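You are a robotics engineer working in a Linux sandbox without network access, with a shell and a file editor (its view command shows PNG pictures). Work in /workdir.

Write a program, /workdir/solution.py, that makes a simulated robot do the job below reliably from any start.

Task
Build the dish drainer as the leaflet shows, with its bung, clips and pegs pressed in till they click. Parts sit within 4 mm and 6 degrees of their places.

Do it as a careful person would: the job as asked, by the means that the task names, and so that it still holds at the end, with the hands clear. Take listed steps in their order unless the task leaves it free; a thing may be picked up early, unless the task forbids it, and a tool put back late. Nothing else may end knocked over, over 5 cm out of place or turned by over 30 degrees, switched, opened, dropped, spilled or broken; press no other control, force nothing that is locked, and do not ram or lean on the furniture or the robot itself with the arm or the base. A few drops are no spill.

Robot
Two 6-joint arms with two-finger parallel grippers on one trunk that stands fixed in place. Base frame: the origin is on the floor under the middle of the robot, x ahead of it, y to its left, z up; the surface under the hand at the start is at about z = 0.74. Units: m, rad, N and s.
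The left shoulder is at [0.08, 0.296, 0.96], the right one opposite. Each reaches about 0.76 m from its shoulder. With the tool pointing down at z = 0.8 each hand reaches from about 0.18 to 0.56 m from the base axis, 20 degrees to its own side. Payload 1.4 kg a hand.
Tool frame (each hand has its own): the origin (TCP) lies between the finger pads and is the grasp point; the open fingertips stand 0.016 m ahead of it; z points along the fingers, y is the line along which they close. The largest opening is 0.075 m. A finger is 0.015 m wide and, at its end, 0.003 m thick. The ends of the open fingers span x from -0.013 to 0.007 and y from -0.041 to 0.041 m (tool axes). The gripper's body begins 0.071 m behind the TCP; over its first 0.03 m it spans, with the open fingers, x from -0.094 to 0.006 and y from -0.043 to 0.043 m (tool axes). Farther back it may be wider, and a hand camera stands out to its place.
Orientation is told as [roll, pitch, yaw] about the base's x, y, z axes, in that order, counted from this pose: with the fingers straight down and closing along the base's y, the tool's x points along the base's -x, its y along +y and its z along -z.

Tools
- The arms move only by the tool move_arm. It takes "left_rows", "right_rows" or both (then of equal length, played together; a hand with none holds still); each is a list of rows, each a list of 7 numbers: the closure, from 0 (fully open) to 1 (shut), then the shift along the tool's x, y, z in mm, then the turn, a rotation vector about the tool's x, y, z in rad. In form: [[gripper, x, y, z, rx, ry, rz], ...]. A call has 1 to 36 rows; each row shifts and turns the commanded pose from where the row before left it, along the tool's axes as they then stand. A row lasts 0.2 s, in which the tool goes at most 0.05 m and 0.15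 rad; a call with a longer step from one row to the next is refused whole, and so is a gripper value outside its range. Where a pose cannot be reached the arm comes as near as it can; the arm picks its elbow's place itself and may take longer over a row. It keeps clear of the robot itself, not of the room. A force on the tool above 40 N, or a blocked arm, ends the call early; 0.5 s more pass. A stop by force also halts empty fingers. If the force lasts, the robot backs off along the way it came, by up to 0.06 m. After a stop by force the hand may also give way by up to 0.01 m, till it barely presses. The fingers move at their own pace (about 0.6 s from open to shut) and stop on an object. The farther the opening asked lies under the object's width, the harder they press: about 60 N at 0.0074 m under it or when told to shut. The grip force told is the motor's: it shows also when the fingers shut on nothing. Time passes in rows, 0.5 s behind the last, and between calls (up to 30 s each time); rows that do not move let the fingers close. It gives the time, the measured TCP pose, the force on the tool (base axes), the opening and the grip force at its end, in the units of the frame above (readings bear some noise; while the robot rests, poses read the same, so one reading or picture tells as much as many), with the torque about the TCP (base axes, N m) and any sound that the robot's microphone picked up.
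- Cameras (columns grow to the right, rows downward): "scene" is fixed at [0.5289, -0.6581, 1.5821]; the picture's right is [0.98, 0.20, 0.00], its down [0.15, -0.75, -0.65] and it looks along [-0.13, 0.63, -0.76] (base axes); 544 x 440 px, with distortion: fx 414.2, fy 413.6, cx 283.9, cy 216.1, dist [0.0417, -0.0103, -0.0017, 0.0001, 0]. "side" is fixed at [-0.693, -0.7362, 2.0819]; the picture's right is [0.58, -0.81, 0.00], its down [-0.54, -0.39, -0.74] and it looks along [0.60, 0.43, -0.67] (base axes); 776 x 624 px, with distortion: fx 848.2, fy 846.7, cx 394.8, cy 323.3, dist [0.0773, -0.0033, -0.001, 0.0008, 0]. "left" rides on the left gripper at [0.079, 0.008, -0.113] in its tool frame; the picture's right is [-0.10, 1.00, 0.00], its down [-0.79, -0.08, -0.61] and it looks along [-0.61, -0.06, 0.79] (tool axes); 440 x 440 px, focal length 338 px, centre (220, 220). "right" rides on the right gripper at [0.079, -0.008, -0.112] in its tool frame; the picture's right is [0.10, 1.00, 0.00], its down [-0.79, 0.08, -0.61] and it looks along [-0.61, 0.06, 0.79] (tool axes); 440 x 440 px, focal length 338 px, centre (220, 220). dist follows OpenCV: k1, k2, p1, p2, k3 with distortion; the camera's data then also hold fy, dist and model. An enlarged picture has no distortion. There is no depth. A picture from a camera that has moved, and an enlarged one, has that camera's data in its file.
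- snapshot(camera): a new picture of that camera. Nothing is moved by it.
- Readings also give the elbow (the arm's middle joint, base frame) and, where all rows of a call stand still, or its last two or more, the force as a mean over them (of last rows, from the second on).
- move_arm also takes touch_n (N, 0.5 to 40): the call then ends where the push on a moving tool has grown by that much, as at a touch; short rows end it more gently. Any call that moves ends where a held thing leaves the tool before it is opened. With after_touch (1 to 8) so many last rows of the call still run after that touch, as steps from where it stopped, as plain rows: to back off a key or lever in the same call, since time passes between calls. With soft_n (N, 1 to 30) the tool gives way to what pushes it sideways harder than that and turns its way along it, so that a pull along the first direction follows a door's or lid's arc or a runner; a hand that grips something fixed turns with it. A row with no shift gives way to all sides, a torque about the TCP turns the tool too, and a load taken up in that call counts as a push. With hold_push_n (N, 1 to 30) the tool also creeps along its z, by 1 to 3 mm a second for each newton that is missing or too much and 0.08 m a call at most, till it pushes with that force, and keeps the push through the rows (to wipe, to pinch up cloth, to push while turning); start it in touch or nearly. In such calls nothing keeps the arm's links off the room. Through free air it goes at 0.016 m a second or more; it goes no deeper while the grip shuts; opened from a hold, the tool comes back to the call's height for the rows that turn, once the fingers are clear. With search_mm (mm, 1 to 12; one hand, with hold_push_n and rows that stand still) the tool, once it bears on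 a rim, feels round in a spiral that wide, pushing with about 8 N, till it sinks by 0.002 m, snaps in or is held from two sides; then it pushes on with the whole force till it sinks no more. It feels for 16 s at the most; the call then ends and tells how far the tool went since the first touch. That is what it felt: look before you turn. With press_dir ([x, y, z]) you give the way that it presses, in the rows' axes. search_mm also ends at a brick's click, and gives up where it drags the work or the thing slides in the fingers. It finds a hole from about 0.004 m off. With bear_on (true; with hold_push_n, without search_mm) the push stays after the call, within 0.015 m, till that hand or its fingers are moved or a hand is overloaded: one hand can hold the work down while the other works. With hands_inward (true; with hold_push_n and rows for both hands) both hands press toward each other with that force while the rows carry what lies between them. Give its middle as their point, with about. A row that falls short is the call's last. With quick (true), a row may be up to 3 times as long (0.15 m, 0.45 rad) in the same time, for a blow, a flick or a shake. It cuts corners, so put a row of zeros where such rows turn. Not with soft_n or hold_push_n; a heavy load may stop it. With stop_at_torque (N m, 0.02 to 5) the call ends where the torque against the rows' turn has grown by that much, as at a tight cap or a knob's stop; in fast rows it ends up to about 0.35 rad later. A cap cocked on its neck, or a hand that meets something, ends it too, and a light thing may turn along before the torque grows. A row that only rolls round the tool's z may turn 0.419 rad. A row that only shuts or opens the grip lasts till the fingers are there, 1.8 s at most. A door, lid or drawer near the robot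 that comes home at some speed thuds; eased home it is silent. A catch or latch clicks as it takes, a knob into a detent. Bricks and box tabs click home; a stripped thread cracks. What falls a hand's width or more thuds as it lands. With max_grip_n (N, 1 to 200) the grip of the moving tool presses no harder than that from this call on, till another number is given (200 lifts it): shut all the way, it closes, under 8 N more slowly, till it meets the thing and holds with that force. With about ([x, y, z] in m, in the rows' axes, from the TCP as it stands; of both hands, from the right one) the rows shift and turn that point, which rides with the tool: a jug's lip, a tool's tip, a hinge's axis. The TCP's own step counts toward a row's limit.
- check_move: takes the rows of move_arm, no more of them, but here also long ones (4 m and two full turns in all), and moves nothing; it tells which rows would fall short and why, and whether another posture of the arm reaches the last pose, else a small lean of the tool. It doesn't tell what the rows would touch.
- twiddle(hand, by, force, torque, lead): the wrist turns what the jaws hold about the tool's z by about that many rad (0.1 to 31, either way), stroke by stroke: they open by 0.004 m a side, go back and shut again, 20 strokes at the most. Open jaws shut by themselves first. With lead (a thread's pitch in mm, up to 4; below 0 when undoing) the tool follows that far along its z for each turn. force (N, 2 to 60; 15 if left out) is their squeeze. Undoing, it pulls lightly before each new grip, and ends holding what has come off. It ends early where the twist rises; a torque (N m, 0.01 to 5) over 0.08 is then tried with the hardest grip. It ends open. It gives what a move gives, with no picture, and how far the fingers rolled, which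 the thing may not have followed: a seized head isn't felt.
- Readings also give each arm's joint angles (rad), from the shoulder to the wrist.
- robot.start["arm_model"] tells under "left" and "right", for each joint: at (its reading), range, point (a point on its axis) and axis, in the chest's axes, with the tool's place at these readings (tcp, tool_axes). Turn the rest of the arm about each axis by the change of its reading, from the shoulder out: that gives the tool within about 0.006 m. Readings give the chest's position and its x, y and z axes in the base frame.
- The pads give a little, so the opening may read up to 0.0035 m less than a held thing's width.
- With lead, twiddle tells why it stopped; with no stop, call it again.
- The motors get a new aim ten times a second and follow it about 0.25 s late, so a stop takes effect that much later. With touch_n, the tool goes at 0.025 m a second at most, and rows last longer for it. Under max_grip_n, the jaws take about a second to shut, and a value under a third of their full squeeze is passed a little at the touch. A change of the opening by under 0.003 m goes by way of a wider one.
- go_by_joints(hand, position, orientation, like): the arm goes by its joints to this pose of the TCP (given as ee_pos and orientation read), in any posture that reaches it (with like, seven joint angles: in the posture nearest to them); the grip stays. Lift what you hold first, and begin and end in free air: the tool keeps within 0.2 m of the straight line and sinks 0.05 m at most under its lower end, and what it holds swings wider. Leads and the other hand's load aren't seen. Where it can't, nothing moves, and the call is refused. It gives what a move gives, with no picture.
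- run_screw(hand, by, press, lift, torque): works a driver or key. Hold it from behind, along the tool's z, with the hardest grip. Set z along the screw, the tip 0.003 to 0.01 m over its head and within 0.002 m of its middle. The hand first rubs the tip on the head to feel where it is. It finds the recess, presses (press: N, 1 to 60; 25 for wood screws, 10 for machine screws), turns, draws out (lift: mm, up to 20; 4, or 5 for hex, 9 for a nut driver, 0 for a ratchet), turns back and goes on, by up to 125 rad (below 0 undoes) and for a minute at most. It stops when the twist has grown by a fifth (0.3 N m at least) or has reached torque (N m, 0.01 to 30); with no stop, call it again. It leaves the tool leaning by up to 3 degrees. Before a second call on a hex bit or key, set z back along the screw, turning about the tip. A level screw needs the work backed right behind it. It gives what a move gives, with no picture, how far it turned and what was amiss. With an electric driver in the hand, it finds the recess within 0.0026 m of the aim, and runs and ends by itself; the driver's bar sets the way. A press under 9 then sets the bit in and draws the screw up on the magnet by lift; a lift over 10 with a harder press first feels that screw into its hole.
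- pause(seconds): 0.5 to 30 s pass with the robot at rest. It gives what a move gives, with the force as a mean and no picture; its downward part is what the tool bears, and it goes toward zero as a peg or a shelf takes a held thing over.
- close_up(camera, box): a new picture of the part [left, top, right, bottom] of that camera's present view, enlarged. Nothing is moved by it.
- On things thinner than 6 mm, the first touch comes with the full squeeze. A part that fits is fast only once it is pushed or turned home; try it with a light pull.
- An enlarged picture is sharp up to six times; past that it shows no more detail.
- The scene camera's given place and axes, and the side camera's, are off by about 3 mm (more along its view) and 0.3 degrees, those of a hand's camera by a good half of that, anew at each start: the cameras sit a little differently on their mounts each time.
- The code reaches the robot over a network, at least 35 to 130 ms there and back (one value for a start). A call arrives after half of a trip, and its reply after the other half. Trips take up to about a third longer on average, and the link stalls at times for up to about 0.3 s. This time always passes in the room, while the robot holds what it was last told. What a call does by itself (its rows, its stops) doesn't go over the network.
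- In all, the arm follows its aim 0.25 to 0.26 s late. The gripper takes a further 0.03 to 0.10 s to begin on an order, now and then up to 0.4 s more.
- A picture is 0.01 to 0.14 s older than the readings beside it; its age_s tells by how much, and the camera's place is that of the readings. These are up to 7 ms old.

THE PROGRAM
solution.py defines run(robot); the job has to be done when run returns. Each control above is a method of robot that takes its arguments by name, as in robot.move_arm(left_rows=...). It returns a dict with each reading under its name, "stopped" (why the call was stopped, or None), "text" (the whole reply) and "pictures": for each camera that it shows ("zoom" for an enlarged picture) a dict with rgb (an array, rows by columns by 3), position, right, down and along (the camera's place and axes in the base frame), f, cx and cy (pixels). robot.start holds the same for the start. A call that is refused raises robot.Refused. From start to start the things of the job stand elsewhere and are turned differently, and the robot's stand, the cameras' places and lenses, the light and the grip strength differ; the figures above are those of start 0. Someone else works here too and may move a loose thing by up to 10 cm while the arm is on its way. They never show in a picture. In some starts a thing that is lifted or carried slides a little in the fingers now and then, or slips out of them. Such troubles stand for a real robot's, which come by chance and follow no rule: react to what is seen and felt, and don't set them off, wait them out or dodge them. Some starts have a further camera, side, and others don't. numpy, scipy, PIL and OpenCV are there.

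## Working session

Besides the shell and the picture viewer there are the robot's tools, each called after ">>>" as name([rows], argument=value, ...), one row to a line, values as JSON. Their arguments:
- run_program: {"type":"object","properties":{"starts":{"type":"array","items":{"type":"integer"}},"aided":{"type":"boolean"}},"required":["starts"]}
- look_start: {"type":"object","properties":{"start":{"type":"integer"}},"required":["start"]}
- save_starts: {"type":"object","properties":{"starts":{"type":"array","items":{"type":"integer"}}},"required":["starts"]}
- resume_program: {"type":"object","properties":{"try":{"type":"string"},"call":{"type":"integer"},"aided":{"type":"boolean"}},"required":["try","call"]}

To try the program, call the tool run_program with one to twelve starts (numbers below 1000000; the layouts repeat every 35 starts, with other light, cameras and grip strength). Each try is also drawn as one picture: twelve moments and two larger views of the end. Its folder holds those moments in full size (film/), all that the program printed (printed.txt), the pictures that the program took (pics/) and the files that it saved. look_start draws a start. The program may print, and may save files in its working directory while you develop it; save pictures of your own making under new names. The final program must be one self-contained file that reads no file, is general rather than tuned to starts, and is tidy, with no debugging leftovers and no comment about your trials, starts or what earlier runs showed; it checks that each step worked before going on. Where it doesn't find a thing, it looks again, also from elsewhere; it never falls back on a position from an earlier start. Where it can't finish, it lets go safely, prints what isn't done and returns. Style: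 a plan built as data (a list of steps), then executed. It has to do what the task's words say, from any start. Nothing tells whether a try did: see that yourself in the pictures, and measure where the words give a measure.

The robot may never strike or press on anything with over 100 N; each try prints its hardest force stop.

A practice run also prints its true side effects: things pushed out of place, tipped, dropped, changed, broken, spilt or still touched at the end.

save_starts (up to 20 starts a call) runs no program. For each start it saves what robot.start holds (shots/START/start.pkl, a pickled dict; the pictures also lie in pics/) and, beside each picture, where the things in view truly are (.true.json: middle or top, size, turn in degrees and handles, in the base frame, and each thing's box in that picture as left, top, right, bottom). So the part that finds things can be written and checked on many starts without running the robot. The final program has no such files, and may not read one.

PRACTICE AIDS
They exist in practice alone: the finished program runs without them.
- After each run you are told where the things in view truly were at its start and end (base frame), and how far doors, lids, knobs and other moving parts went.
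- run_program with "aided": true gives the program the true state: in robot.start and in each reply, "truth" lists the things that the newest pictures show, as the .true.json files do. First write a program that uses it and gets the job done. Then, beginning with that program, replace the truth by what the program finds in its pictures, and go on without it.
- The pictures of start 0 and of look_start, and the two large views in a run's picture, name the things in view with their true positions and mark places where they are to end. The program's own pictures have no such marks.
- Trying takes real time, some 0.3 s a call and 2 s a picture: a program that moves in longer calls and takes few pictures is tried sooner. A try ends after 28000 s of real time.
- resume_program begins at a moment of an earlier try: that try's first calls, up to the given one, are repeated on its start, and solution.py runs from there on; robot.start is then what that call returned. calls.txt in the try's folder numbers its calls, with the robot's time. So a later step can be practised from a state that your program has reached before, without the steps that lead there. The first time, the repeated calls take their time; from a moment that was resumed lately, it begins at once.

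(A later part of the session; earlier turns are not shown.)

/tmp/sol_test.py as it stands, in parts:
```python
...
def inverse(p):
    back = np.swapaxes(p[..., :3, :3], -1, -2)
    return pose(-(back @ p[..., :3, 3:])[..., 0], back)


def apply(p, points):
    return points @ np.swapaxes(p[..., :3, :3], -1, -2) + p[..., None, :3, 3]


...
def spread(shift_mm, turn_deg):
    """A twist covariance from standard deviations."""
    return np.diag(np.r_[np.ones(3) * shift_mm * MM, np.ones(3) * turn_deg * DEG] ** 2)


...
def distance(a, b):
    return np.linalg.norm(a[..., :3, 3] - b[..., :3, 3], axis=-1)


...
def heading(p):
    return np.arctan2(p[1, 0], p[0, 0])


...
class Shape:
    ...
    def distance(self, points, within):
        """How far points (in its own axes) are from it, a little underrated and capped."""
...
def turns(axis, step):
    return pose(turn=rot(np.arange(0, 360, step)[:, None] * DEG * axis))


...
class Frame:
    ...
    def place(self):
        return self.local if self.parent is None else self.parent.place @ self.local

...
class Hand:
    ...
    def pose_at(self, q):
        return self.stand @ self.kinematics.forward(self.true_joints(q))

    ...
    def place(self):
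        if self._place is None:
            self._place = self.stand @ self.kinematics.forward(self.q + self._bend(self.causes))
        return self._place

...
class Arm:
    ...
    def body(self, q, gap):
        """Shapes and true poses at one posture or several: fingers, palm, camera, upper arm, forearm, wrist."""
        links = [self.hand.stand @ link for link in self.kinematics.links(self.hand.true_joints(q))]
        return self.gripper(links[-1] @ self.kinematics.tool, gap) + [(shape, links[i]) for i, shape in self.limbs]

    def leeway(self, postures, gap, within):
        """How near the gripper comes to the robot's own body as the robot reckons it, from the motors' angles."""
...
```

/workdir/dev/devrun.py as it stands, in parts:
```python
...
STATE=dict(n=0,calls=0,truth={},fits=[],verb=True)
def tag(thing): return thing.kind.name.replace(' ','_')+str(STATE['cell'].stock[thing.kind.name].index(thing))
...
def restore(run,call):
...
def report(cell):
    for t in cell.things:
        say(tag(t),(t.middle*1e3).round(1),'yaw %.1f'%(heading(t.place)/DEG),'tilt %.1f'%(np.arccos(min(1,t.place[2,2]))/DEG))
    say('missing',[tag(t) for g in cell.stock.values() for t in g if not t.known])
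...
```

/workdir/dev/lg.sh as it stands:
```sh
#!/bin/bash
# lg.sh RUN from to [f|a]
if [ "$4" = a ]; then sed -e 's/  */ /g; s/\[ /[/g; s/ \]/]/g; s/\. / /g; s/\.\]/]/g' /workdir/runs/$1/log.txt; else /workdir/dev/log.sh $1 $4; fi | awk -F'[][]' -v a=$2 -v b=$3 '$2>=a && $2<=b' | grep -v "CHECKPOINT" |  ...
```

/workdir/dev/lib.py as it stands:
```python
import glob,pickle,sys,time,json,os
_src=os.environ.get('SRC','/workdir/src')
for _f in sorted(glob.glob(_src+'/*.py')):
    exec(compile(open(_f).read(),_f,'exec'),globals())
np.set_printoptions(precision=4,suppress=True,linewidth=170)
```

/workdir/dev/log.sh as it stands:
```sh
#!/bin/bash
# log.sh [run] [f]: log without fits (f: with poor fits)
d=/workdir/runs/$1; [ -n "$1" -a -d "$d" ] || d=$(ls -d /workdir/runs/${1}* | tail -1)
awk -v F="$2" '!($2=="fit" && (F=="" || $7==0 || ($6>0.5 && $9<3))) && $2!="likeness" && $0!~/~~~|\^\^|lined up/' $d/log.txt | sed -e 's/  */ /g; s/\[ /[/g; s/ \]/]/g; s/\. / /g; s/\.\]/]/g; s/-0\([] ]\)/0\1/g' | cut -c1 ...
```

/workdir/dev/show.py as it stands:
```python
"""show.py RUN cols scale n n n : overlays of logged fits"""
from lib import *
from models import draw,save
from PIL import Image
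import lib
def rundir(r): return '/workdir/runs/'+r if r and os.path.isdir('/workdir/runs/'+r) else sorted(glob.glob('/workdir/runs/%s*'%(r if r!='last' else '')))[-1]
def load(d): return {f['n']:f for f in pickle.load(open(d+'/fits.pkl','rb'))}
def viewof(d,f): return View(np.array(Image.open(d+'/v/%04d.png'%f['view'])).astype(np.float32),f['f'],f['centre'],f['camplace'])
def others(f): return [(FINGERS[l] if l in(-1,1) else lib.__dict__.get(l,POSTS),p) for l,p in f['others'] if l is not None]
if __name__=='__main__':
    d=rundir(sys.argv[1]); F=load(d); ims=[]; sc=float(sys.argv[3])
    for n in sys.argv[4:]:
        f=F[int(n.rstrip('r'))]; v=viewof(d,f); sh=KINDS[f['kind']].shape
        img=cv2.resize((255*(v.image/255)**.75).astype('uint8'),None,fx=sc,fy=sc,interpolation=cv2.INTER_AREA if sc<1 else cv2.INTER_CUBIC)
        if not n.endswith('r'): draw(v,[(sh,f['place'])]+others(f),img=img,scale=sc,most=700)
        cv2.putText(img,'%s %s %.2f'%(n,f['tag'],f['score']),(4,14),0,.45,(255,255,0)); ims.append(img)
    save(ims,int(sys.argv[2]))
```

```bash
cd /workdir && dev/lg.sh 046_start82 135 330 | grep -v "trial\|confirm.*False" | cut -c1-150 | head -70; grep -a "fit" runs/046_start82/log.txt | awk -F'[][]' '$2<=100' | cut -c1-120 | grep -v "leaflet\|rod\|peg" | head -70
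```

```text
[140] confirm rod5 True merit 1.99
[147] confirm bung0 True merit 2.17
[151] confirm handle_clip1 True merit 1.77
[168] confirm rod6 True merit 1.78
[177] sweep gain 63.5 of 267.8
[183] confirm long_clip0 True merit 1.47
[185] sweep gain 40.0 of 220.2
[188] sweep gain 30.9 of 190.2
[195] sweep gain 25.8 of 167.0
[201] sweep gain 24.2 of 147.6
[205] confirm long_clip1 True merit 2.06
[205] sweep gain 0.0 of 129.4
[205] missing ['leaflet0']
[205] ===== bung0 left cost 1.5 [0 0 22] lean 12 
[211] at grip [0.7 0.6 -0.1] [0.1 0.2 -0.1] short 0.0
[212] closed gap 10.4 49.9 [0.5 0 -0.4] [0.3 0.1 0]
[214] in hand [-0.6 0 0.6] [0 -0.3 0] gap 10.4
[220] line up [-0.1 -0.1 13.7] [-0.1 0.1 0]
[222] down [-0.4 -1.4 -2.1] [-0.4 0.1 0]
[223] push 8 [0 -1.8 -3] [-0.7 0.1 0.1]
[224] push 12 [-0.1 -2.2 -3.6] [-0.7 0 0]
[225] push 16 [-0.5 -3.2 -4.3] [-0.9 0.1 0.2]
[226] push 21 [0.6 -2.6 -5.4] [-0.9 0 -0.1]
[227] push 27 [2.5 -3.9 -7.6] [-1.2 -0.3 0]
[230] in hand [-0.7 0 0.7] [0 -0.1 0] gap 10.4
[235] line up [-3.4 0 14.4] [6 6 0.2]
[238] line up [-1.2 0.3 13.3] [6.2 6 0]
[240] rest [0.6 -1.1 0] [5.3 5.5 0.3]
[241] drawn [5.6 -6.6 -0.3] [4.6 4.8 0.1]
[242] righted [9.2 -8.5 -1.4] [-1.7 -1.9 -0.2]
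[243] down [7.5 -6.9 -1.5] [-1.7 -1.8 -0.2]
[246] in hand [-0.8 0 0.8] [0 -0.1 0] gap 10.4
[251] line up [-2 0.8 15] [6.1 6.4 0.1]
[253] rest [1.1 -1.1 0] [5.2 5.4 0.3]
[254] drawn [7.3 -7.2 -0.6] [4.3 4.3 -0.1]
[255] righted [9.9 -8.3 -1.6] [-1.6 -1.8 -0.6]
[256] down [8.1 -6.4 -1.5] [-1.5 -1.8 -0.4]
[259] in hand [-0.8 0 0.8] [0 -0.2 0] gap 10.4
[264] line up [-1.3 1.1 14.4] [6 5.9 0.1]
[266] rest [0.6 -0.6 0.1] [5.4 5.6 0.1]
[267] drawn [5.4 -5.9 -0.1] [4.7 5 -0.1]
[268] righted [10 -7.8 -1.4] [-1.2 -2 -0.3]
[269] down [8 -6.1 -1.4] [-1.3 -1.8 -0.2]
[272] in hand [-0.8 0 0.8] [0 -0.1 0] gap 10.4
[272] TROUBLE the bung does not go in
[276] line up [-0.5 -0.2 6.7] [0 0 0]
[278] down [-0.7 1.1 -0.4] [0.5 0 -0.2]
[280] home? True 1.3 0.1 [-0.9 0.9 0] [0.2 0.3 0.1]
[283] left True 0.6 0.1 [-0.4 0.4 0.1] [0 0.2 0]
[290] missing ['leaflet0']
[305] ===== bung0 right cost 1.0 [0 0 22] lean 0 
[311] at grip [2.1 -0.6 0.7] [0 0.2 0.1] short 0.0
[312] closed gap 10.4 49.6 [1.4 0 -0.1] [-0.1 0.4 0.1]
[314] in hand [-2 -0.1 0.3] [0 -0.4 0] gap 10.4
[321] line up [-2.2 0.9 13.6] [-0.3 0.1 0.1]
[324] line up [-0.4 0.9 13.1] [-0.1 -0.1 0.1]
[326] down [1.6 -1.5 -2.7] [-0.1 -0.3 -0.1]
[327] push 8 [1.5 -0.7 -3.9] [-0.2 -0.4 -0.4]
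[328] push 12 [2.2 -2 -4.8] [-0.2 -0.4 -0.2]
[329] push 16 [2.8 -2.5 -5.7] [-0.3 -0.5 -0.2]
[330] push 21 [3.4 -3.4 -7.4] [-0.3 -0.6 0]
[3]   fit 1 scene beam0 0.58 500 sur 6.9 e0.41 [-12.6   8.5  28. ] [ 0.6 -0.5  0.2]
[3]   fit 2 scene beam0 0.53 500 sur 5.5 e0.40 [ 13.9   8.  -20.6] [-0.1  0.4 -0.3]
[5]   fit 3 scene tray0 0.00 0 sur 1.7 e0.20 [ 0.5  4.8 -1.4] [0.3 0.4 0.4]
[6]   fit 4 scene tray0 0.00 0 sur 0.0 e0.00 [0. 0. 0.] [0. 0. 0.]
[7]   fit 5 scene tray0 0.00 0 sur 0.0 e0.00 [0. 0. 0.] [0. 0. 0.]
[8]   fit 6 scene tray0 0.00 0 sur 1.8 e0.30 [ 1.3  2.8 -3.8] [-0.8 -0.  -0.9]
[13]   fit 11 scene holder0 0.74 500 sur 1.2 e0.64 [ 3.8 -0.6 -1. ] [ 0.5 -0.1  0. ]
[14]   fit 12 scene cradle0 0.57 500 sur 3.3 e0.53 [-3.8  0.8 -1.5] [ 0.  -0.4 -4.2]
[16]   fit 13 side tray0 0.15 500 sur 1.2 e0.12 [8.7 0.7 2.2] [ 1.5 -0.6 -5.4]
[17]   fit 14 side tray0 0.15 500 sur 1.5 e0.07 [12.8  4.6 -0.5] [-0.1 -0.9 15.2]
[18]   fit 15 side tray0 0.12 500 sur 1.5 e0.11 [ 0.8 -2.3  2.4] [-0.1 -0.3 -5.9]
[19]   fit 16 side tray0 0.18 500 sur 0.9 e0.15 [-0.9 -3.2  0.9] [-0.2 -0.4  0.1]
[32]   fit 22 left tray0 0.63 500 sur 1.2 e0.62 [-8.9  6.1 -6.3] [-0.9 -1.7  1.2]
[60]   fit 24 scene tray0 0.52 286 sur 1.8 e0.31 [ -9.8 -13.4   0.1] [-0.1  0.2  3.3]
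[60]   fit 25 scene tray0 0.54 286 sur 4.3 e0.31 [ -9.7 -12.9   0. ] [-0.3  0.2  3.3]
[61]   fit 26 scene holder0 0.75 500 sur 0.7 e0.68 [-0.1 -0.1  0.1] [0. 0. 0.]
[61]   fit 27 scene side0 0.79 500 sur 0.9 e0.71 [ 0.6 -0.2  0.1] [-0.4  0.2 -0. ]
[61]   fit 28 scene side1 0.78 500 sur 1.1 e0.76 [ 0.7 -0.3  0.2] [-0.4  0.2 -0. ]
[61]   fit 33 scene divider0 0.92 172 sur 0.6 e0.56 [ 0.3 -0.3 -0.2] [-0.1 -0.2 -0. ]
[62]   fit 34 scene cradle0 0.52 500 sur 0.7 e0.45 [-0.  -0.3  0.1] [0.  0.1 0.1]
[62]   fit 35 scene cradle0 0.56 500 sur 3.3 e0.54 [ 2.2  2.8 -2.4] [ 0.2 -0.2 -0. ]
[63]   fit 43 side tray0 0.65 154 sur 0.8 e0.56 [ 5.8  1.2 -1.2] [-0.  -0.1 -0.2]
[64]   fit 44 side cradle0 0.65 500 sur 2.9 e0.55 [-1.2  3.3 -1. ] [-0.   0.   0.2]
[66]   fit 47 left tray0 0.68 500 sur 1.1 e0.67 [-3.9 -0.9  1.1] [0.2 0.3 0.1]
[70]   fit 48 left tray0 0.72 500 sur 0.8 e0.56 [-0.6 -1.1  0.1] [-0.   0.1 -0.1]
[72]   fit 49 left tray0 0.65 500 sur 1.8 e0.33 [-3.4 -1.6 -2.3] [-0.1 -0.1  0.6]
[74]   fit 50 left cradle0 0.59 475 sur 1.8 e0.56 [-1.7  6.  -1.2] [0.9 0.3 0.3]
[78]   fit 51 left tray0 0.60 500 sur 2.3 e0.52 [-0.1  0.3  0.9] [ 0.1 -0.  -0.3]
[79]   fit 52 left tray0 0.60 500 sur 2.1 e0.53 [-0.   0.3  1. ] [ 0.1 -0.  -0.2]
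[81]   fit 53 left cradle0 0.64 500 sur 1.0 e0.54 [-1.8  1.4 -0.9] [0.1 0.3 0.4]
[85]   fit 54 left tray0 0.71 500 sur 0.9 e0.62 [ 0.7  1.7 -0.1] [ 0.  -0.  -0.3]
[88]   fit 55 right tray0 0.63 500 sur 1.9 e0.61 [ -3.9 -18.4  17.3] [-3.   2.5 -0.5]
[92]   fit 56 right tray0 0.68 500 sur 1.3 e0.64 [-1.5  3.4  1. ] [ 0.2  0.3 -0.3]
[94]   fit 57 right tray0 0.68 500 sur 1.9 e0.62 [-0.5 -3.5 -3.2] [-0.2  0.   0.4]
[96]   fit 58 right holder0 0.66 433 sur 2.2 e0.42 [-3.1 -5.1 -5.8] [-0.5  0.4  0.2]
[100]   fit 59 right tray0 0.66 500 sur 1.2 e0.63 [-0.4 -1.7  1.8] [-0.1  0.2  0.1]
```

View /workdir/runs/046_start82/film.png

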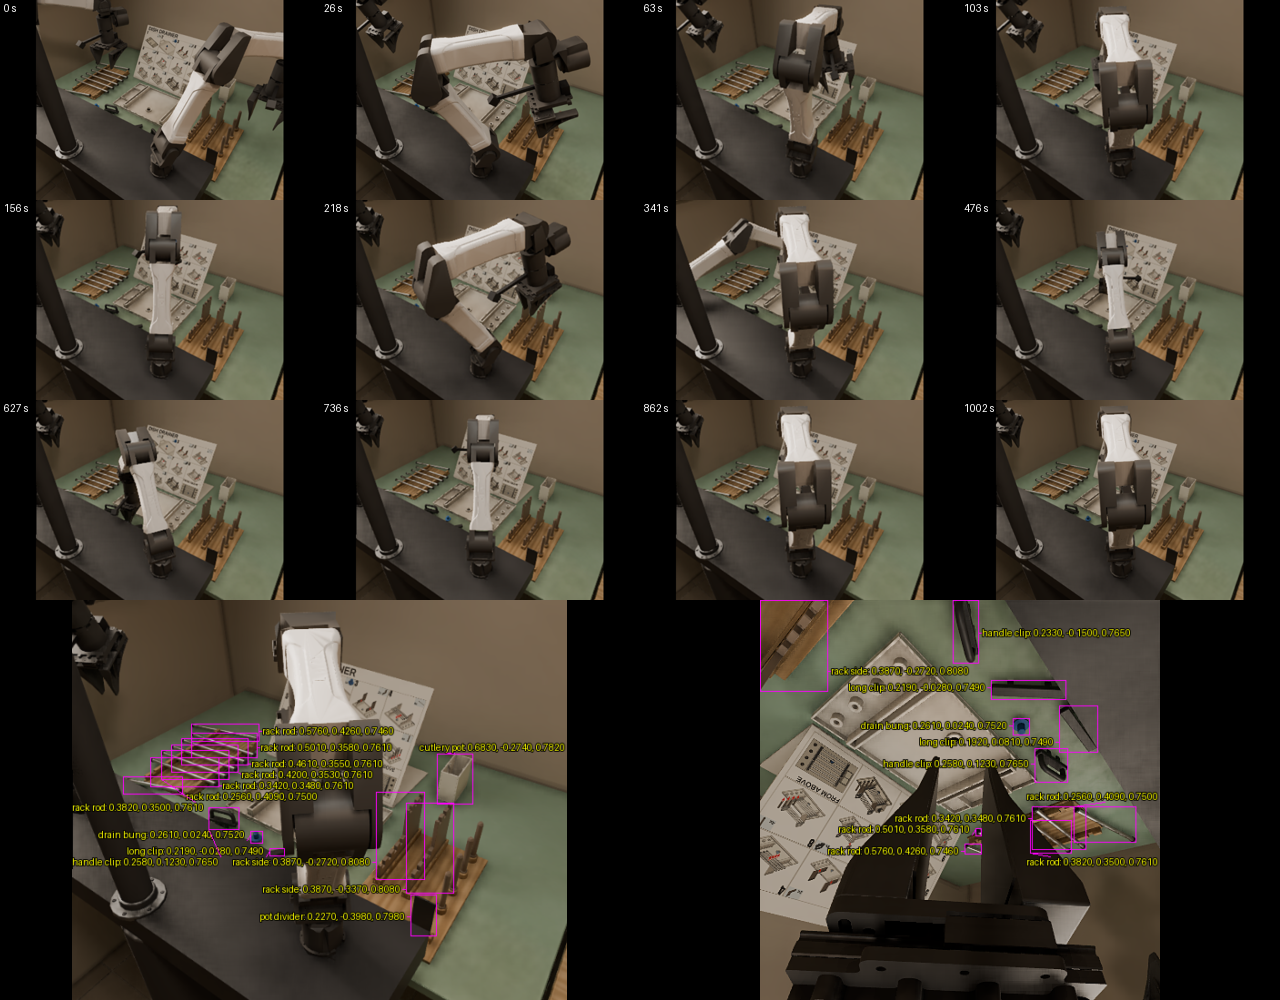

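View /workdir/runs/046_start87/film.png

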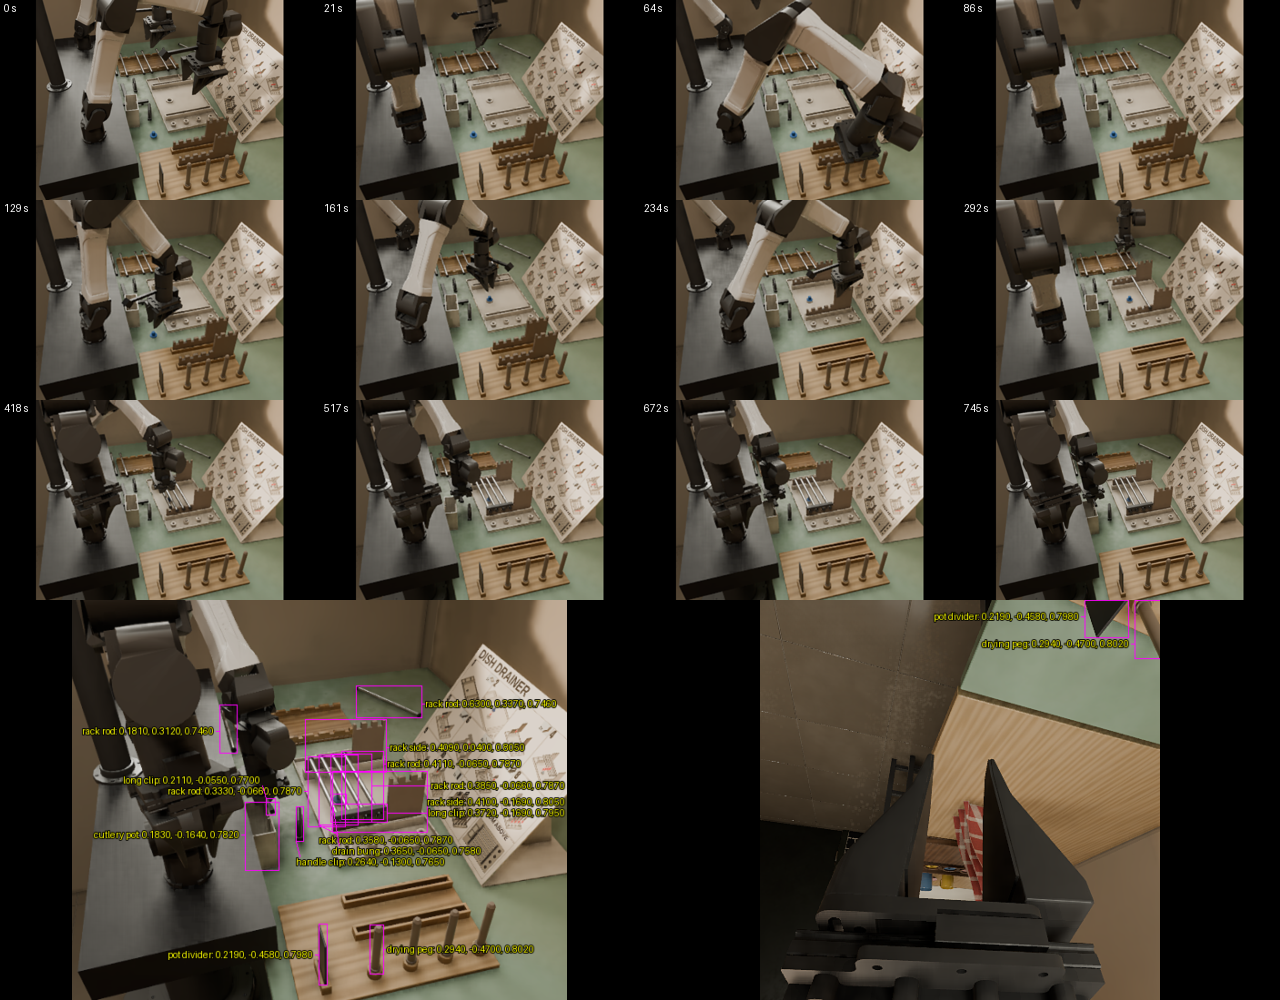

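```bash
cd /workdir/dev && python - <<'E'
from devrun import *
STATE['log']=sys.stdout
cell=restore('046_start82',205); report(cell); print(cell.extent)
print('-----')
cell=restore('046_start87',351) if os.path.exists('/workdir/runs/046_start87/ck0351.pkl') else None
print(sorted(os.listdir('/workdir/runs/046_start87'))[18:34])
E
python show.py 046_start82 4 0.8 22 24 43 47 48 49 54 57 >/dev/null; sed -n 1,62p ../src/c_parts.py
```

```text
[205] beam0 [ 49.8   0.  828. ] yaw 0.0 tilt 0.0
[205] tray0 [408.3 -13.  754.3] yaw -179.9 tilt 0.1
[205] holder0 [ 335.1 -340.6  751.1] yaw -0.0 tilt 0.3
[205] cradle0 [418.6 354.6 751.2] yaw 3.8 tilt 0.1
[205] side0 [ 384.5 -270.7  807.9] yaw -0.0 tilt 0.5
[205] side1 [ 384.7 -335.7  807.7] yaw -0.0 tilt 0.5
[205] peg0 [ 466.3 -405.9  801.4] yaw -0.0 tilt 0.6
[205] peg1 [ 411.  -405.8  801.4] yaw -0.0 tilt 0.6
[205] peg2 [ 355.5 -405.8  801.5] yaw -0.0 tilt 0.3
[205] peg3 [ 300.4 -405.9  801.6] yaw -0.0 tilt 0.5
[205] divider0 [ 223.8 -396.   797.7] yaw -0.0 tilt 0.2
[205] pot0 [ 683.2 -272.2  782. ] yaw 1.6 tilt 0.1
[205] bung0 [241.  210.4 751.7] yaw 7.0 tilt 0.0
[205] handle_clip0 [256.1 126.3 763.8] yaw 103.4 tilt 0.0
[205] handle_clip1 [ 231.2 -148.8  763.8] yaw 65.3 tilt 0.0
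[205] long_clip0 [216.8 -35.  748.3] yaw 140.1 tilt 0.0
[205] long_clip1 [191.   78.5 748.3] yaw 92.2 tilt 0.0
[205] rod0 [339.3 350.4 760.7] yaw 3.8 tilt 0.1
[205] rod1 [379.3 353.  760.7] yaw 3.8 tilt 0.2
[205] rod2 [418.4 356.  760.4] yaw 3.9 tilt 0.2
[205] rod3 [459.3 358.2 760.8] yaw 3.8 tilt 0.2
[205] rod4 [499.3 360.8 760.8] yaw 3.8 tilt 0.1
[205] rod5 [575.6 429.5 746.2] yaw 13.1 tilt 0.1
[205] rod6 [253.7 411.  751.5] yaw 14.6 tilt 1.0
[205] missing ['leaflet0']
[[ 0.135 -0.61 ]
 [ 0.85   0.595]]
-----
['ck0321.pkl', 'ck0339.pkl', 'ck0351.pkl', 'ck0365.pkl', 'ck0381.pkl', 'ck0400.pkl', 'ck0421.pkl', 'ck0445.pkl', 'ck0469.pkl', 'ck0493.pkl', 'ck0517.pkl', 'ck0541.pkl', 'ck0565.pkl', 'ck0589.pkl', 'film', 'film.png']

# ---------------------------------------------------------------- the kit, in mm
# Each part has its origin at the middle of its foot and lies as in the finished drainer:
# x from the low end of the sides to the high end, y from the pegs to the pot.

FLOOR = 5
SLOT_Y, SLOT_TOP = 105, 26
SOCKET_Y, SOCKET_XS, SOCKET_TOP = -147.1, (75, 25, -25, -75), 17.7
DRAIN_X, DRAIN_TOP = -45, 10.8
POCKET_Y, POCKET_TOP = 145.1, 19.2
LOW_NOTCHES, LOW_BED, LOW_TOP = (1, -25, -51, -77), 36.6, 49.4
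HIGH_NOTCHES, HIGH_BED, HIGH_TOP = (78.2, 54.2, 30.2), 107, 120
CLIP_LEG, PEG_SHANK = 9.5, 11
BOARD, CRADLE_ROD_Z = 8, 21
HOLDER_SLOTS, HOLDER_PEGS, HOLDER_PEG_Y, HOLDER_DIVIDER = (65, 0), (82.5, 27.5, -27.5, -82.5), -70, (-160, -60)


def comb(ends, notches, bed, top):
    """The teeth of a side, their corners chamfered."""
    marks = [ends[0], *(x for notch in sorted(notches) for x in about(notch, 11)), ends[1]]
    return [Solid([(x, y, z) for y in (-3.8, 3.8) for x, z in
                   ((a, bed), (b, bed), (a, top - 1.6), (b, top - 1.6),
                    (a + 1.6 * (a != ends[0]), top), (b - 1.6 * (b != ends[1]), top))], "brown")
            for a, b in zip(marks[::2], marks[1::2])]


def clip(length, leg_x):
    return [box(about(0, length), (-7.3, 7.3), (CLIP_LEG, 17.2), "black")] + \
           [box(about(x, 8.7), (side * 4.4, side * 7.3), (0, CLIP_LEG), "black") for x in (-leg_x, leg_x) for side in (-1, 1)]


def handle():
    path = [(29, 17.2, 0)] + [(17 + 12 * np.cos(a), 31.4 + 12 * np.sin(a), a) for a in np.linspace(0, np.pi / 2, 4)]
    path += [(-x, z, np.pi - a) for x, z, a in path[::-1]]
    angles = np.arange(12)[:, None] * np.pi / 6
    rings = [(x, 0, z) + 4.9 * (np.cos(angles) * (np.cos(a), 0, np.sin(a)) + np.sin(angles) * Y) for x, z, a in path]
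    return [Solid(np.vstack(pair), "black") for pair in zip(rings, rings[1:])]


TRAY = Shape([box((-105, 105), (-176.1, 176.1), (2.6, FLOOR), "plastic"),
              *walls((0, 0), (204, 346.2), 3, (FLOOR, 13.5), "plastic"),
              *(w for y in (SLOT_Y, -SLOT_Y) for w in walls((0, y), (181.2, 9.1), 4.6, (FLOOR, SLOT_TOP), "plastic")),
              *(s for x in SOCKET_XS for s in socket(x, SOCKET_Y, (FLOOR, SOCKET_TOP), 19.5, 8.6, "plastic")),
              *socket(DRAIN_X, 0, (FLOOR, DRAIN_TOP), 29.7, 16.3, "plastic"),
              *walls((0, POCKET_Y), (97.5, 47.6), 2.8, (FLOOR, POCKET_TOP), "plastic")], 4)
HOLDER = Shape([box((-199, 102), (-100, 90), (0, BOARD), "wood"),
                *(w for y in HOLDER_SLOTS for w in walls((0, y), (182, 9.5), 4.7, (BOARD, 22.6), "wood")),
                *(turned([(BOARD, 21.6), (21, 21.6)], "wood", (x, HOLDER_PEG_Y, 0)) for x in HOLDER_PEGS),
                *walls(HOLDER_DIVIDER, (4.5, 41), 3.5, (BOARD, 23), "wood")], 5)
CRADLE = Shape([box((-147.3, 147.3), (-80, 80), (0, BOARD), "wood"),
                *(box((-145, 145), about(y, 10), (BOARD, 16.5), "wood") for y in (-70, 70)),
                *(box(np.clip(about(x, 26), -145, 145), about(y, 10), (16.5, 23.5), "wood")
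                  for x in range(-140, 141, 40) for y in (-70, 70))], 5)
SIDE = Shape([box((-90, 90), (-3.8, 3.8), (0, LOW_BED), "brown"), box((18.2, 90), (-3.8, 3.8), (LOW_BED, HIGH_BED), "brown"),
              *comb((-90, 18.2), LOW_NOTCHES, LOW_BED, LOW_TOP), *comb((18.2, 90), HIGH_NOTCHES, HIGH_BED, HIGH_TOP)])
ROD = Shape([turned([(-110.5, 10), (110.5, 10)], "steel", axis=Y),
             *(turned([(end * 110.5, 13), (end * 115.5, 13)], "black", axis=Y) for end in (-1, 1))])
LONG_CLIP = Shape(clip(104, 26))
HANDLE_CLIP = Shape(clip(72, 12) + handle())
BUNG = Shape([turned([(0, 16), (6.2, 16)], "blue"), turned([(6.2, 26), (9, 26)], "blue"),
              turned([(9, 12), (23, 12), (24, 10)], "blue")])
PEG = Shape([turned([(0, 7.6), (PEG_SHANK, 7.6)], "brown"), turned([(PEG_SHANK, 15.9), (14.5, 15.9)], "brown"),
```

View /workdir/pics/m.png

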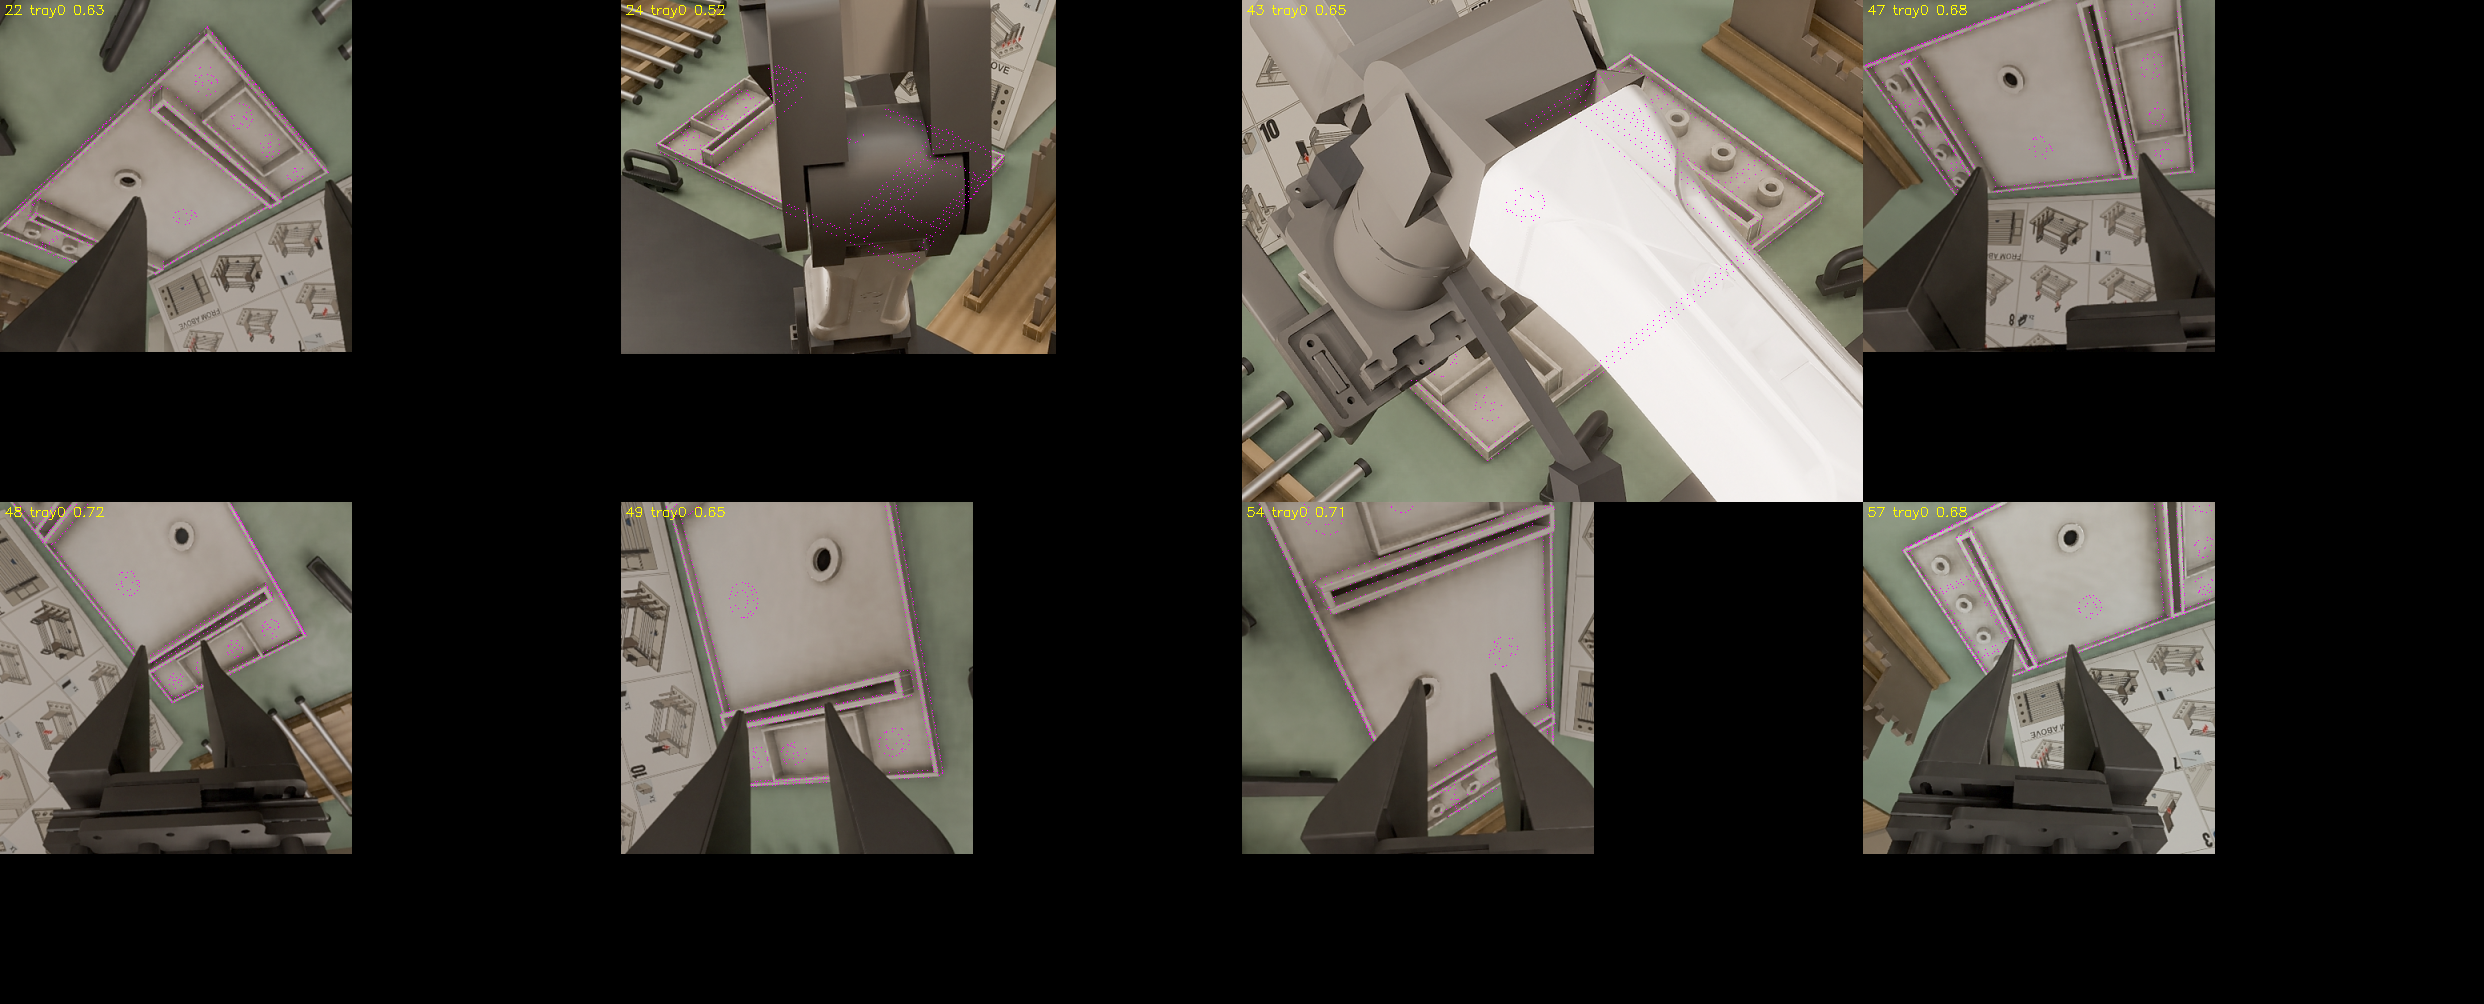

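```bash
cd /workdir/dev && cat > t_flip.py <<'E'
from show import *
from multiprocessing import Pool
H=turns(Z,180)[1]
def one(r):
    d=rundir(r); out=[]
    for f in [f for f in load(d).values() if f['kind']=='tray' and f['score']>.45][:8]:
        v=viewof(d,f); s=[Fit(v,[(TRAY,f['place']@t)]+others(f),spread(.5,.1)).score for t in (np.eye(4),H)]
        out.append('%s%+.2f'%(f['cam'][:2],s[0]-s[1]))
    return r+' '+' '.join(out)
print('\n'.join(Pool(2).map(one,['046_start%d'%s for s in (76,77,78,79,80,81,82,83,85,86,87,88)],1)))
E
time python t_flip.py; python - <<'E'
from devrun import *
STATE['log']=sys.stdout
for c in (339,351,365):
    cell=restore('046_start87',c); arm=cell.arms[0]
    print(c,'tool',arm.hand.place[:3,3].round(3),arm.hand.place[:3,2].round(2),arm.hand.place[:3,0].round(2),'goal',arm.hand.pose_at(arm.goal)[:3,3].round(3),'q',(arm.hand.q/DEG).round(),((arm.goal-arm.hand.q)/DEG).round(1))
    for q in (arm.hand.q,arm.goal):
      for (s,p),n in zip(arm.body(q,arm.gap),'f f palm cam upper fore wrist'.split()):
        d=sorted((round(s.distance(apply(inverse(p)@t.place,t.shape.skin),.05).min()*1e3),tag(t)) for t in cell.things if t is not arm.held)[0]
        if d[0]<40: print('  ',n,d,end='')
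      print(' leeway',arm.leeway(q[None],arm.gap,.05))
cell=restore('046_start87',339); 
for t in cell.things:
    if not t.fitted: print(tag(t),(t.middle*1e3).round(),round(heading(t.place)/DEG),end='; ')
E
grep -a "^\[3[45][0-9]\]" ../runs/046_start87/log.txt | cut -c1-130 | tail -22
```

```text
046_start76 sc+0.20 sc+0.20 si+0.17 le+0.13 le+0.20 le+0.17 le+0.15 ri+0.18
046_start77 sc+0.22 sc+0.22 si+0.06 le+0.14 le+0.16 le+0.10 le+0.16 ri+0.20
046_start78 sc+0.21 sc+0.22 si+0.14 le+0.06 le+0.20 le+0.11 le+0.17 ri+0.06
046_start79 si+0.18 sc+0.19 si+0.19 le+0.13 le+0.14 le+0.05 le+0.12 ri+0.15
046_start80 sc+0.19 sc+0.18 si+0.22 le+0.01 le+0.14 le+0.14 le+0.08 ri+0.23
046_start81 sc+0.20 sc+0.20 si+0.12 le+0.15 le+0.17 le+0.20 le+0.11 ri+0.12
046_start82 le-0.16 sc-0.06 sc-0.03 si-0.10 le-0.12 le-0.10 le-0.14 le-0.17
046_start83 sc+0.18 sc+0.17 si+0.20 le+0.14 le+0.18 le+0.09 le+0.18 ri+0.24
046_start85 sc+0.16 sc+0.14 si+0.12 le+0.13 le+0.12 le+0.16 le+0.10 ri+0.17
046_start86 sc+0.12 sc+0.11 si+0.19 le+0.16 le+0.13 le+0.10 le+0.20 ri+0.15
046_start87 sc+0.20 sc+0.20 si+0.05 si+0.14 le+0.11 le+0.18 le+0.12 le+0.10
046_start88 sc+0.21 sc+0.21 si+0.10 le+0.11 le+0.12 le+0.12 le+0.12 ri+0.14
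339 tool [0.211 0.352 1.047] [ 0.36  0.13 -0.93] [-0.86 -0.34 -0.38] goal [0.211 0.352 1.047] q [-20. -32. 112.  77.  90.  -0.] [0.  0.1 0.  0.1 0.2 0.2]
 leeway [0.0363]
 leeway [0.036]
351 tool [ 0.232 -0.045  0.791] [-0.3   0.01 -0.95] [0.01 1.   0.01] goal [ 0.233 -0.045  0.783] q [ 60.  52.  74.  62.  74. -33.] [-0.1  0.9  0.3 -1.   0.2 -0.3]
   f (37, 'handle_clip0')   f (24, 'handle_clip0')   palm (36, 'long_clip1') leeway [0.0444]
   f (33, 'handle_clip0')   f (19, 'handle_clip0')   palm (33, 'long_clip1') leeway [0.0452]
365 tool [ 0.236 -0.052  0.795] [ 0.04  0.04 -1.  ] [0.   1.   0.04] goal [ 0.229 -0.046  0.765] q [ 67.  46.  84.  51.  92. -25.] [ 0.2  3.8  1.  -2.2 -1.2 -0.5]
   f (30, 'beam0')   f (30, 'handle_clip0')   palm (26, 'beam0') leeway [0.0236]
   f (22, 'beam0')   f (13, 'handle_clip0')   palm (20, 'beam0') leeway [0.018]
beam0 [ 50.   0. 828.] 0; tray0 [407. -67. 755.] 0; leaflet0 [ 643. -152.  870.] -3; holder0 [ 329. -408.  751.] -2; cradle0 [342. 261. 752.] 0; peg0 [ 457. -478.  802.] -2; peg1 [ 402. -476.  802.] -2; peg2 [ 347. -474.  802.] -2; peg3 [ 292. -472.  802.] -2; divider0 [ 217. -459.  798.] -2; pot0 [152. 176. 790.] 91; handle_clip0 [ 261. -131.  764.] 77; handle_clip1 [241.  65. 764.] 86; long_clip0 [190.  48. 749.] 91; rod0 [223. 264. 761.] 0; rod5 [ 638. -384.  754.] 86; rod6 [626. 333. 747.] 27; [343]   fit 377 left long_clip0 0.59 500 sur 0.8 e0.60 [1.4 0.8 0.5] [ 0.5  0.  -0.1]
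[346]   fit 378 left long_clip0 0.59 500 sur 0.5 e0.61 [-0.1 -0.1  0.5] [0.2 0.  0. ]
[346] at grip [-0.4 -0.5  0.2] [ 0.3 -0.1 -0.1] short 0.0
[347] closed gap 15.4 57.0 [-0.5  0.5 -0.3] [ 0.2 -0.2 -0.2]
[349]   fit 379 left long_clip0 0.69 500 sur 0.4 e0.64 [ 0.2 -0.5 -0.4] [-0.4 -0.7  0.6]
[349] in hand [ 0.3  0.2 -0.1] [-0.4  1.   0.4] gap 15.4
[351]   fit 380 left long_clip0 0.43 500 sur 1.9 e0.06 [-0.2 -0.6 -1.3] [-0.5 -1.2  0.2]
[351]   fit 381 left long_clip0 0.70 500 sur 4.2 e0.31 [-0.6 -2.5  2.8] [-17.1  -1.9   0.7]
[351] CHECKPOINT lined up
[353]   fit 382 left long_clip0 0.73 484 sur 0.8 e0.36 [-0.3  0.7  1.2] [-0.2 -0.2 -0. ]
[353] line up [ -4.5 -10.3  34. ] [-0.7  1.6  0.3] F [ 2.3 -0.3 14. ]
[355]   fit 383 left long_clip0 0.65 378 sur 0.1 e0.35 [ 0. -0. -0.] [-0.  -0.1 -0. ]
[355] line up [ -4.7 -10.2  34.2] [-1.4  1.5  0.5] F [ 3.   1.7 16.1]
[357]   fit 384 left long_clip0 0.65 378 sur 0.1 e0.37 [ 0. -0. -0.] [-0.1 -0.1 -0. ]
[357] line up [-5.3 -9.7 33.8] [-1.3  1.7  0.2] F [ 3.8  1.7 17.7]
[359]   fit 385 left long_clip0 0.65 379 sur 0.2 e0.35 [ 0. -0.  0.] [-0.  -0.1 -0. ]
[359] line up [-5.6 -9.1 33.7] [-1.6  1.8  0.3] F [ 4.6  2.1 19.8]
real	0m12.616s
user	0m24.506s
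sys	0m0.219s
```

```bash
cd /workdir && grep -a -B4 "confirm \(pot0\|rod5\) True" runs/046_start87/log.txt | cut -c1-130; for k in pot rod bung handle_clip long_clip tray holder cradle leaflet; do echo "$k: $(cat runs/046_*/log.txt runs/042_*/log.txt runs/035_*/log.txt | grep -a "confirm $k[0-9] True" | sed 's/.*merit \([0-9.]*\).*/\1/' | sort -n | tr '\n' ' ')"; done
```

```text
[58]      confirm long_clip0 False merit 0.00
[59]   fit 54 scene rod5 0.84 96 sur 2.2 e0.30 [  6.6 -19.2 -15.3] [-6.4  3.3 -3.8]
[59]      likeness -0.18
[59]      trial rod5 merit 1.05 [ 645. -371.  746.] up [0. 0. 1.] h 7
[59]      confirm rod5 True merit 1.05
--
[63]      confirm pot0 False merit 0.00
[64]   fit 58 scene pot0 0.55 101 sur 2.9 e0.33 [19.9 -5.9 -2.2] [-3.8 -4.5 18.6]
[64]      likeness 0.37
[64]      trial pot0 merit 1.07 [145. 178. 782.] up [0. 0. 1.] h 7
[64]      confirm pot0 True merit 1.07
pot: 1.06 1.07 1.58 1.59 1.62 1.63 1.65 1.66 1.70 1.74 1.74 1.75 1.76 1.76 1.79 1.80 1.81 1.82 1.83 1.85 1.87 1.89 1.92 1.97 2.02 2.10 
rod: 1.05 1.10 1.17 1.21 1.22 1.29 1.37 1.38 1.38 1.41 1.46 1.67 1.69 1.69 1.70 1.72 1.73 1.77 1.78 1.79 1.80 1.81 1.85 1.86 1.86 1.87 1.88 1.89 1.89 1.92 1.96 1.97 1.98 1.99 2.03 2.03 2.07 
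bung: 1.22 1.62 1.70 1.76 1.80 1.82 1.85 1.85 1.85 1.89 1.89 1.90 1.90 1.92 1.92 1.92 1.93 1.94 1.94 2.02 2.03 2.03 2.04 2.05 2.08 2.17 
handle_clip: 1.49 1.52 1.56 1.58 1.62 1.64 1.67 1.71 1.72 1.73 1.73 1.76 1.77 1.77 1.80 1.80 1.81 1.81 1.81 1.81 1.82 1.82 1.83 1.84 1.85 1.86 1.86 1.87 1.88 1.88 1.88 1.88 1.88 1.89 1.89 1.91 1.92 1.92 1.93 1.94 1.94 1.94 1.95 1.95 1.97 1.98 1.98 2.06 
long_clip: 1.26 1.28 1.37 1.42 1.47 1.50 1.57 1.58 1.59 1.59 1.60 1.61 1.61 1.62 1.62 1.63 1.64 1.65 1.66 1.69 1.69 1.70 1.71 1.73 1.73 1.73 1.77 1.77 1.78 1.79 1.80 1.83 1.83 1.84 1.84 1.84 1.88 1.90 1.95 1.95 1.97 1.98 1.99 1.99 2.02 2.04 2.06 2.06 2.12 2.17 
tray: 1.66 1.68 1.87 1.89 1.91 1.94 1.95 1.95 1.96 1.97 1.97 1.98 1.98 1.99 2.01 2.03 2.05 2.06 2.08 2.09 2.10 2.13 2.16 2.16 
holder: 1.45 1.46 1.47 1.48 1.50 1.50 1.53 1.53 1.54 1.54 1.55 1.56 1.56 1.60 1.61 1.63 1.67 1.69 1.69 1.69 1.70 1.71 1.72 1.73 
cradle: 1.39 1.41 1.41 1.41 1.45 1.45 1.46 1.48 1.49 1.49 1.49 1.51 1.51 1.53 1.53 1.54 1.54 1.55 1.55 1.57 1.57 1.57 1.60 1.61 
leaflet: 1.19 1.31 1.35 1.40 1.47 1.54 1.55 1.55 1.56 1.60 1.63 1.64 1.67 1.71 1.72 1.81 1.82 1.82 1.84 1.88 1.94 
```

```bash
cd /workdir && grep -a -B3 "confirm \(rod\|bung\|long_clip\|leaflet\)[0-9] True merit 1\.\([012]\|3[0-8]\)" runs/046_*/log.txt runs/042_*/log.txt runs/035_*/log.txt | grep -av "^--\|trial" | sed 's/runs.//; s/.log.txt//; s/  */ /g' | cut -c1-110 | awk '/ fit /{f=$0} /likeness/{l=$NF} /True/{split(f,a," "); print $0, "| cam",a[4],"score",a[6],"n",a[7],a[10],"like",l}'; cat src/d_wfind.py | sed -n 1,40p
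```

```text
046_start76:[46] confirm bung0 True merit 1.22 | cam scene score 0.56 n 333 e0.30 like 0.73
046_start76:[101] confirm rod6 True merit 1.17 | cam side score 0.63 n 187 e0.39 like 0.28
046_start77:[6] confirm leaflet0 True merit 1.35 | cam scene score 0.69 n 500 e0.29 like 0.74
046_start79:[73] confirm rod6 True merit 1.21 | cam scene score 0.71 n 227 e0.40 like 0.22
046_start83:[6] confirm leaflet0 True merit 1.19 | cam scene score 0.64 n 500 e0.29 like 0.53
046_start87:[59] confirm rod5 True merit 1.05 | cam scene score 0.84 n 96 e0.30 like -0.18
046_start87:[88] confirm long_clip1 True merit 1.37 | cam left score 0.68 n 500 e0.37 like 0.64
046_start88:[58] confirm rod6 True merit 1.22 | cam scene score 0.58 n 380 e0.56 like 0.17
042_start36:[93] confirm rod6 True merit 1.38 [579. 451. 747.] up [0. 0. 1.] h 7 | cam left score 0.53 n 500 e0.51 like 0.70
042_start38-[5] confirm tray0 True merit 2.06 [555. 40. 754.] up [0. 0. 1.] h 0 | cam left score 0.53 n 500 e0.51 like 0.70
042_start38:[6] confirm leaflet0 True merit 1.31 [820. 25. 870.] up [0. 0. 1.] h 0 | cam scene score 0.69 n 500 e0.31 like 0.62
042_start49:[518] confirm rod6 True merit 1.10 [727. 363. 746.] up [0. 0. 1.] h 7 | cam scene score 0.70 n 494 e0.49 like -0.19
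042_start60:[140] confirm rod6 True merit 1.38 [634. 433. 746.] up [0. 0. 1.] h 7 | cam left score 0.61 n 500 e0.42 like 0.70
042_start60:[364] confirm long_clip0 True merit 1.28 [233. 253. 749.] up [-0. 0. -1.] h 0 | cam scene score 0.49 n 500 e0.47 like 0.66
042_start75:[74] confirm rod5 True merit 1.29 [683. 398. 747.] up [0. 0. 1.] h 0 | cam scene score 0.49 n 500 e0.50 like 0.60
042_start75:[348] confirm long_clip1 True merit 1.26 [355. 198. 749.] up [0. 0. 1.] h 0 | cam scene score 0.53 n 500 e0.36 like 0.75
042_start99:[91] confirm rod6 True merit 1.37 [668. 477. 746.] up [0. 0. 1.] h 0 | cam scene score 0.67 n 473 e0.51 like 0.39

# ---------------------------------------------------------------- looking for things by colour and silhouette

def ground(view, logs, bare):
    """The table's colour round each pixel, glare and shade included: a median over the pixels that should show it."""
    cells = np.maximum(view.size * (view.place[2, 3] - TABLE_Z) / max(-view.place[2, 2], 0.5) / view.f / (7 * MM), 9).astype(int)
    small, share = (cv2.resize(image, tuple(cells), interpolation=cv2.INTER_AREA) for image in (logs, bare))
    small[share < 0.8] = np.inf
    windows = sliding_window_view(np.pad(small, ((5, 5), (5, 5), (0, 0)), constant_values=np.inf), (11, 11), (0, 1))
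    ranked = np.sort(windows.reshape(*small.shape, -1), -1)
    middle = np.take_along_axis(ranked, np.isfinite(ranked).sum(-1, keepdims=True) // 2, -1)[..., 0]
    return cv2.resize(np.where(np.isfinite(middle), middle, np.median(logs)), tuple(view.size))


def colour_maps(view, bare=None):
    """For each material, how well each pixel suits it (0 to 1), judged against the table's colour."""
    logs = np.log(cv2.GaussianBlur(view.image, (0, 0), 0.9) + 8)

    def features(colour):
        red, green, blue = np.moveaxis(colour, -1, 0)
        return green - (red + blue) / 2, red - blue, (red + green + blue) / 3

    def above(value, limit, width):
        return (0.5 + 0.5 * np.tanh((value - limit) / width)).astype(np.float32)

    tint, warmth, light = features(logs)
    greenish = (tint > 0.07) & (abs(warmth - 0.1) < 0.22) & (light > 3.8)
    table = np.median(logs[greenish], 0) if greenish.mean() > 0.02 else np.median(light) + np.array([0.01, 0.07, -0.08])
    bleached = 0.55 * np.maximum(light - 5, 0)  # the warmth that bright light takes from wood
    tint, warmth, light = features(logs - table)
    blue = above(-warmth, 0.4, 0.12)
    green = above(tint - 0.16 * np.maximum(warmth - 0.05, 0), -0.06, 0.025) * (1 - blue)
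    green *= above(light, -1.0, 0.15)
    black = above(-light, 0.15, 0.15) * above(-warmth, -0.25, 0.08) * (1 - blue) * (1 - green)
    wood = above(warmth + bleached, 0.2, 0.07) * (1 - green)
    grey = (1 - green) * (1 - blue) * above(-warmth, -0.3, 0.08)
    maps = {"table": green, "blue": blue, "black": black, "wood": wood, "steel": grey,
            "brown": (1 - green) * above(warmth, 0.14, 0.05) * above(-light - 1.45 * warmth, -0.42, 0.13),
            "plastic": grey * above(light, -0.7, 0.2)}
    if bare is not None:  # shadows are greener than the table round them, and thin things less green, even if they shine
```

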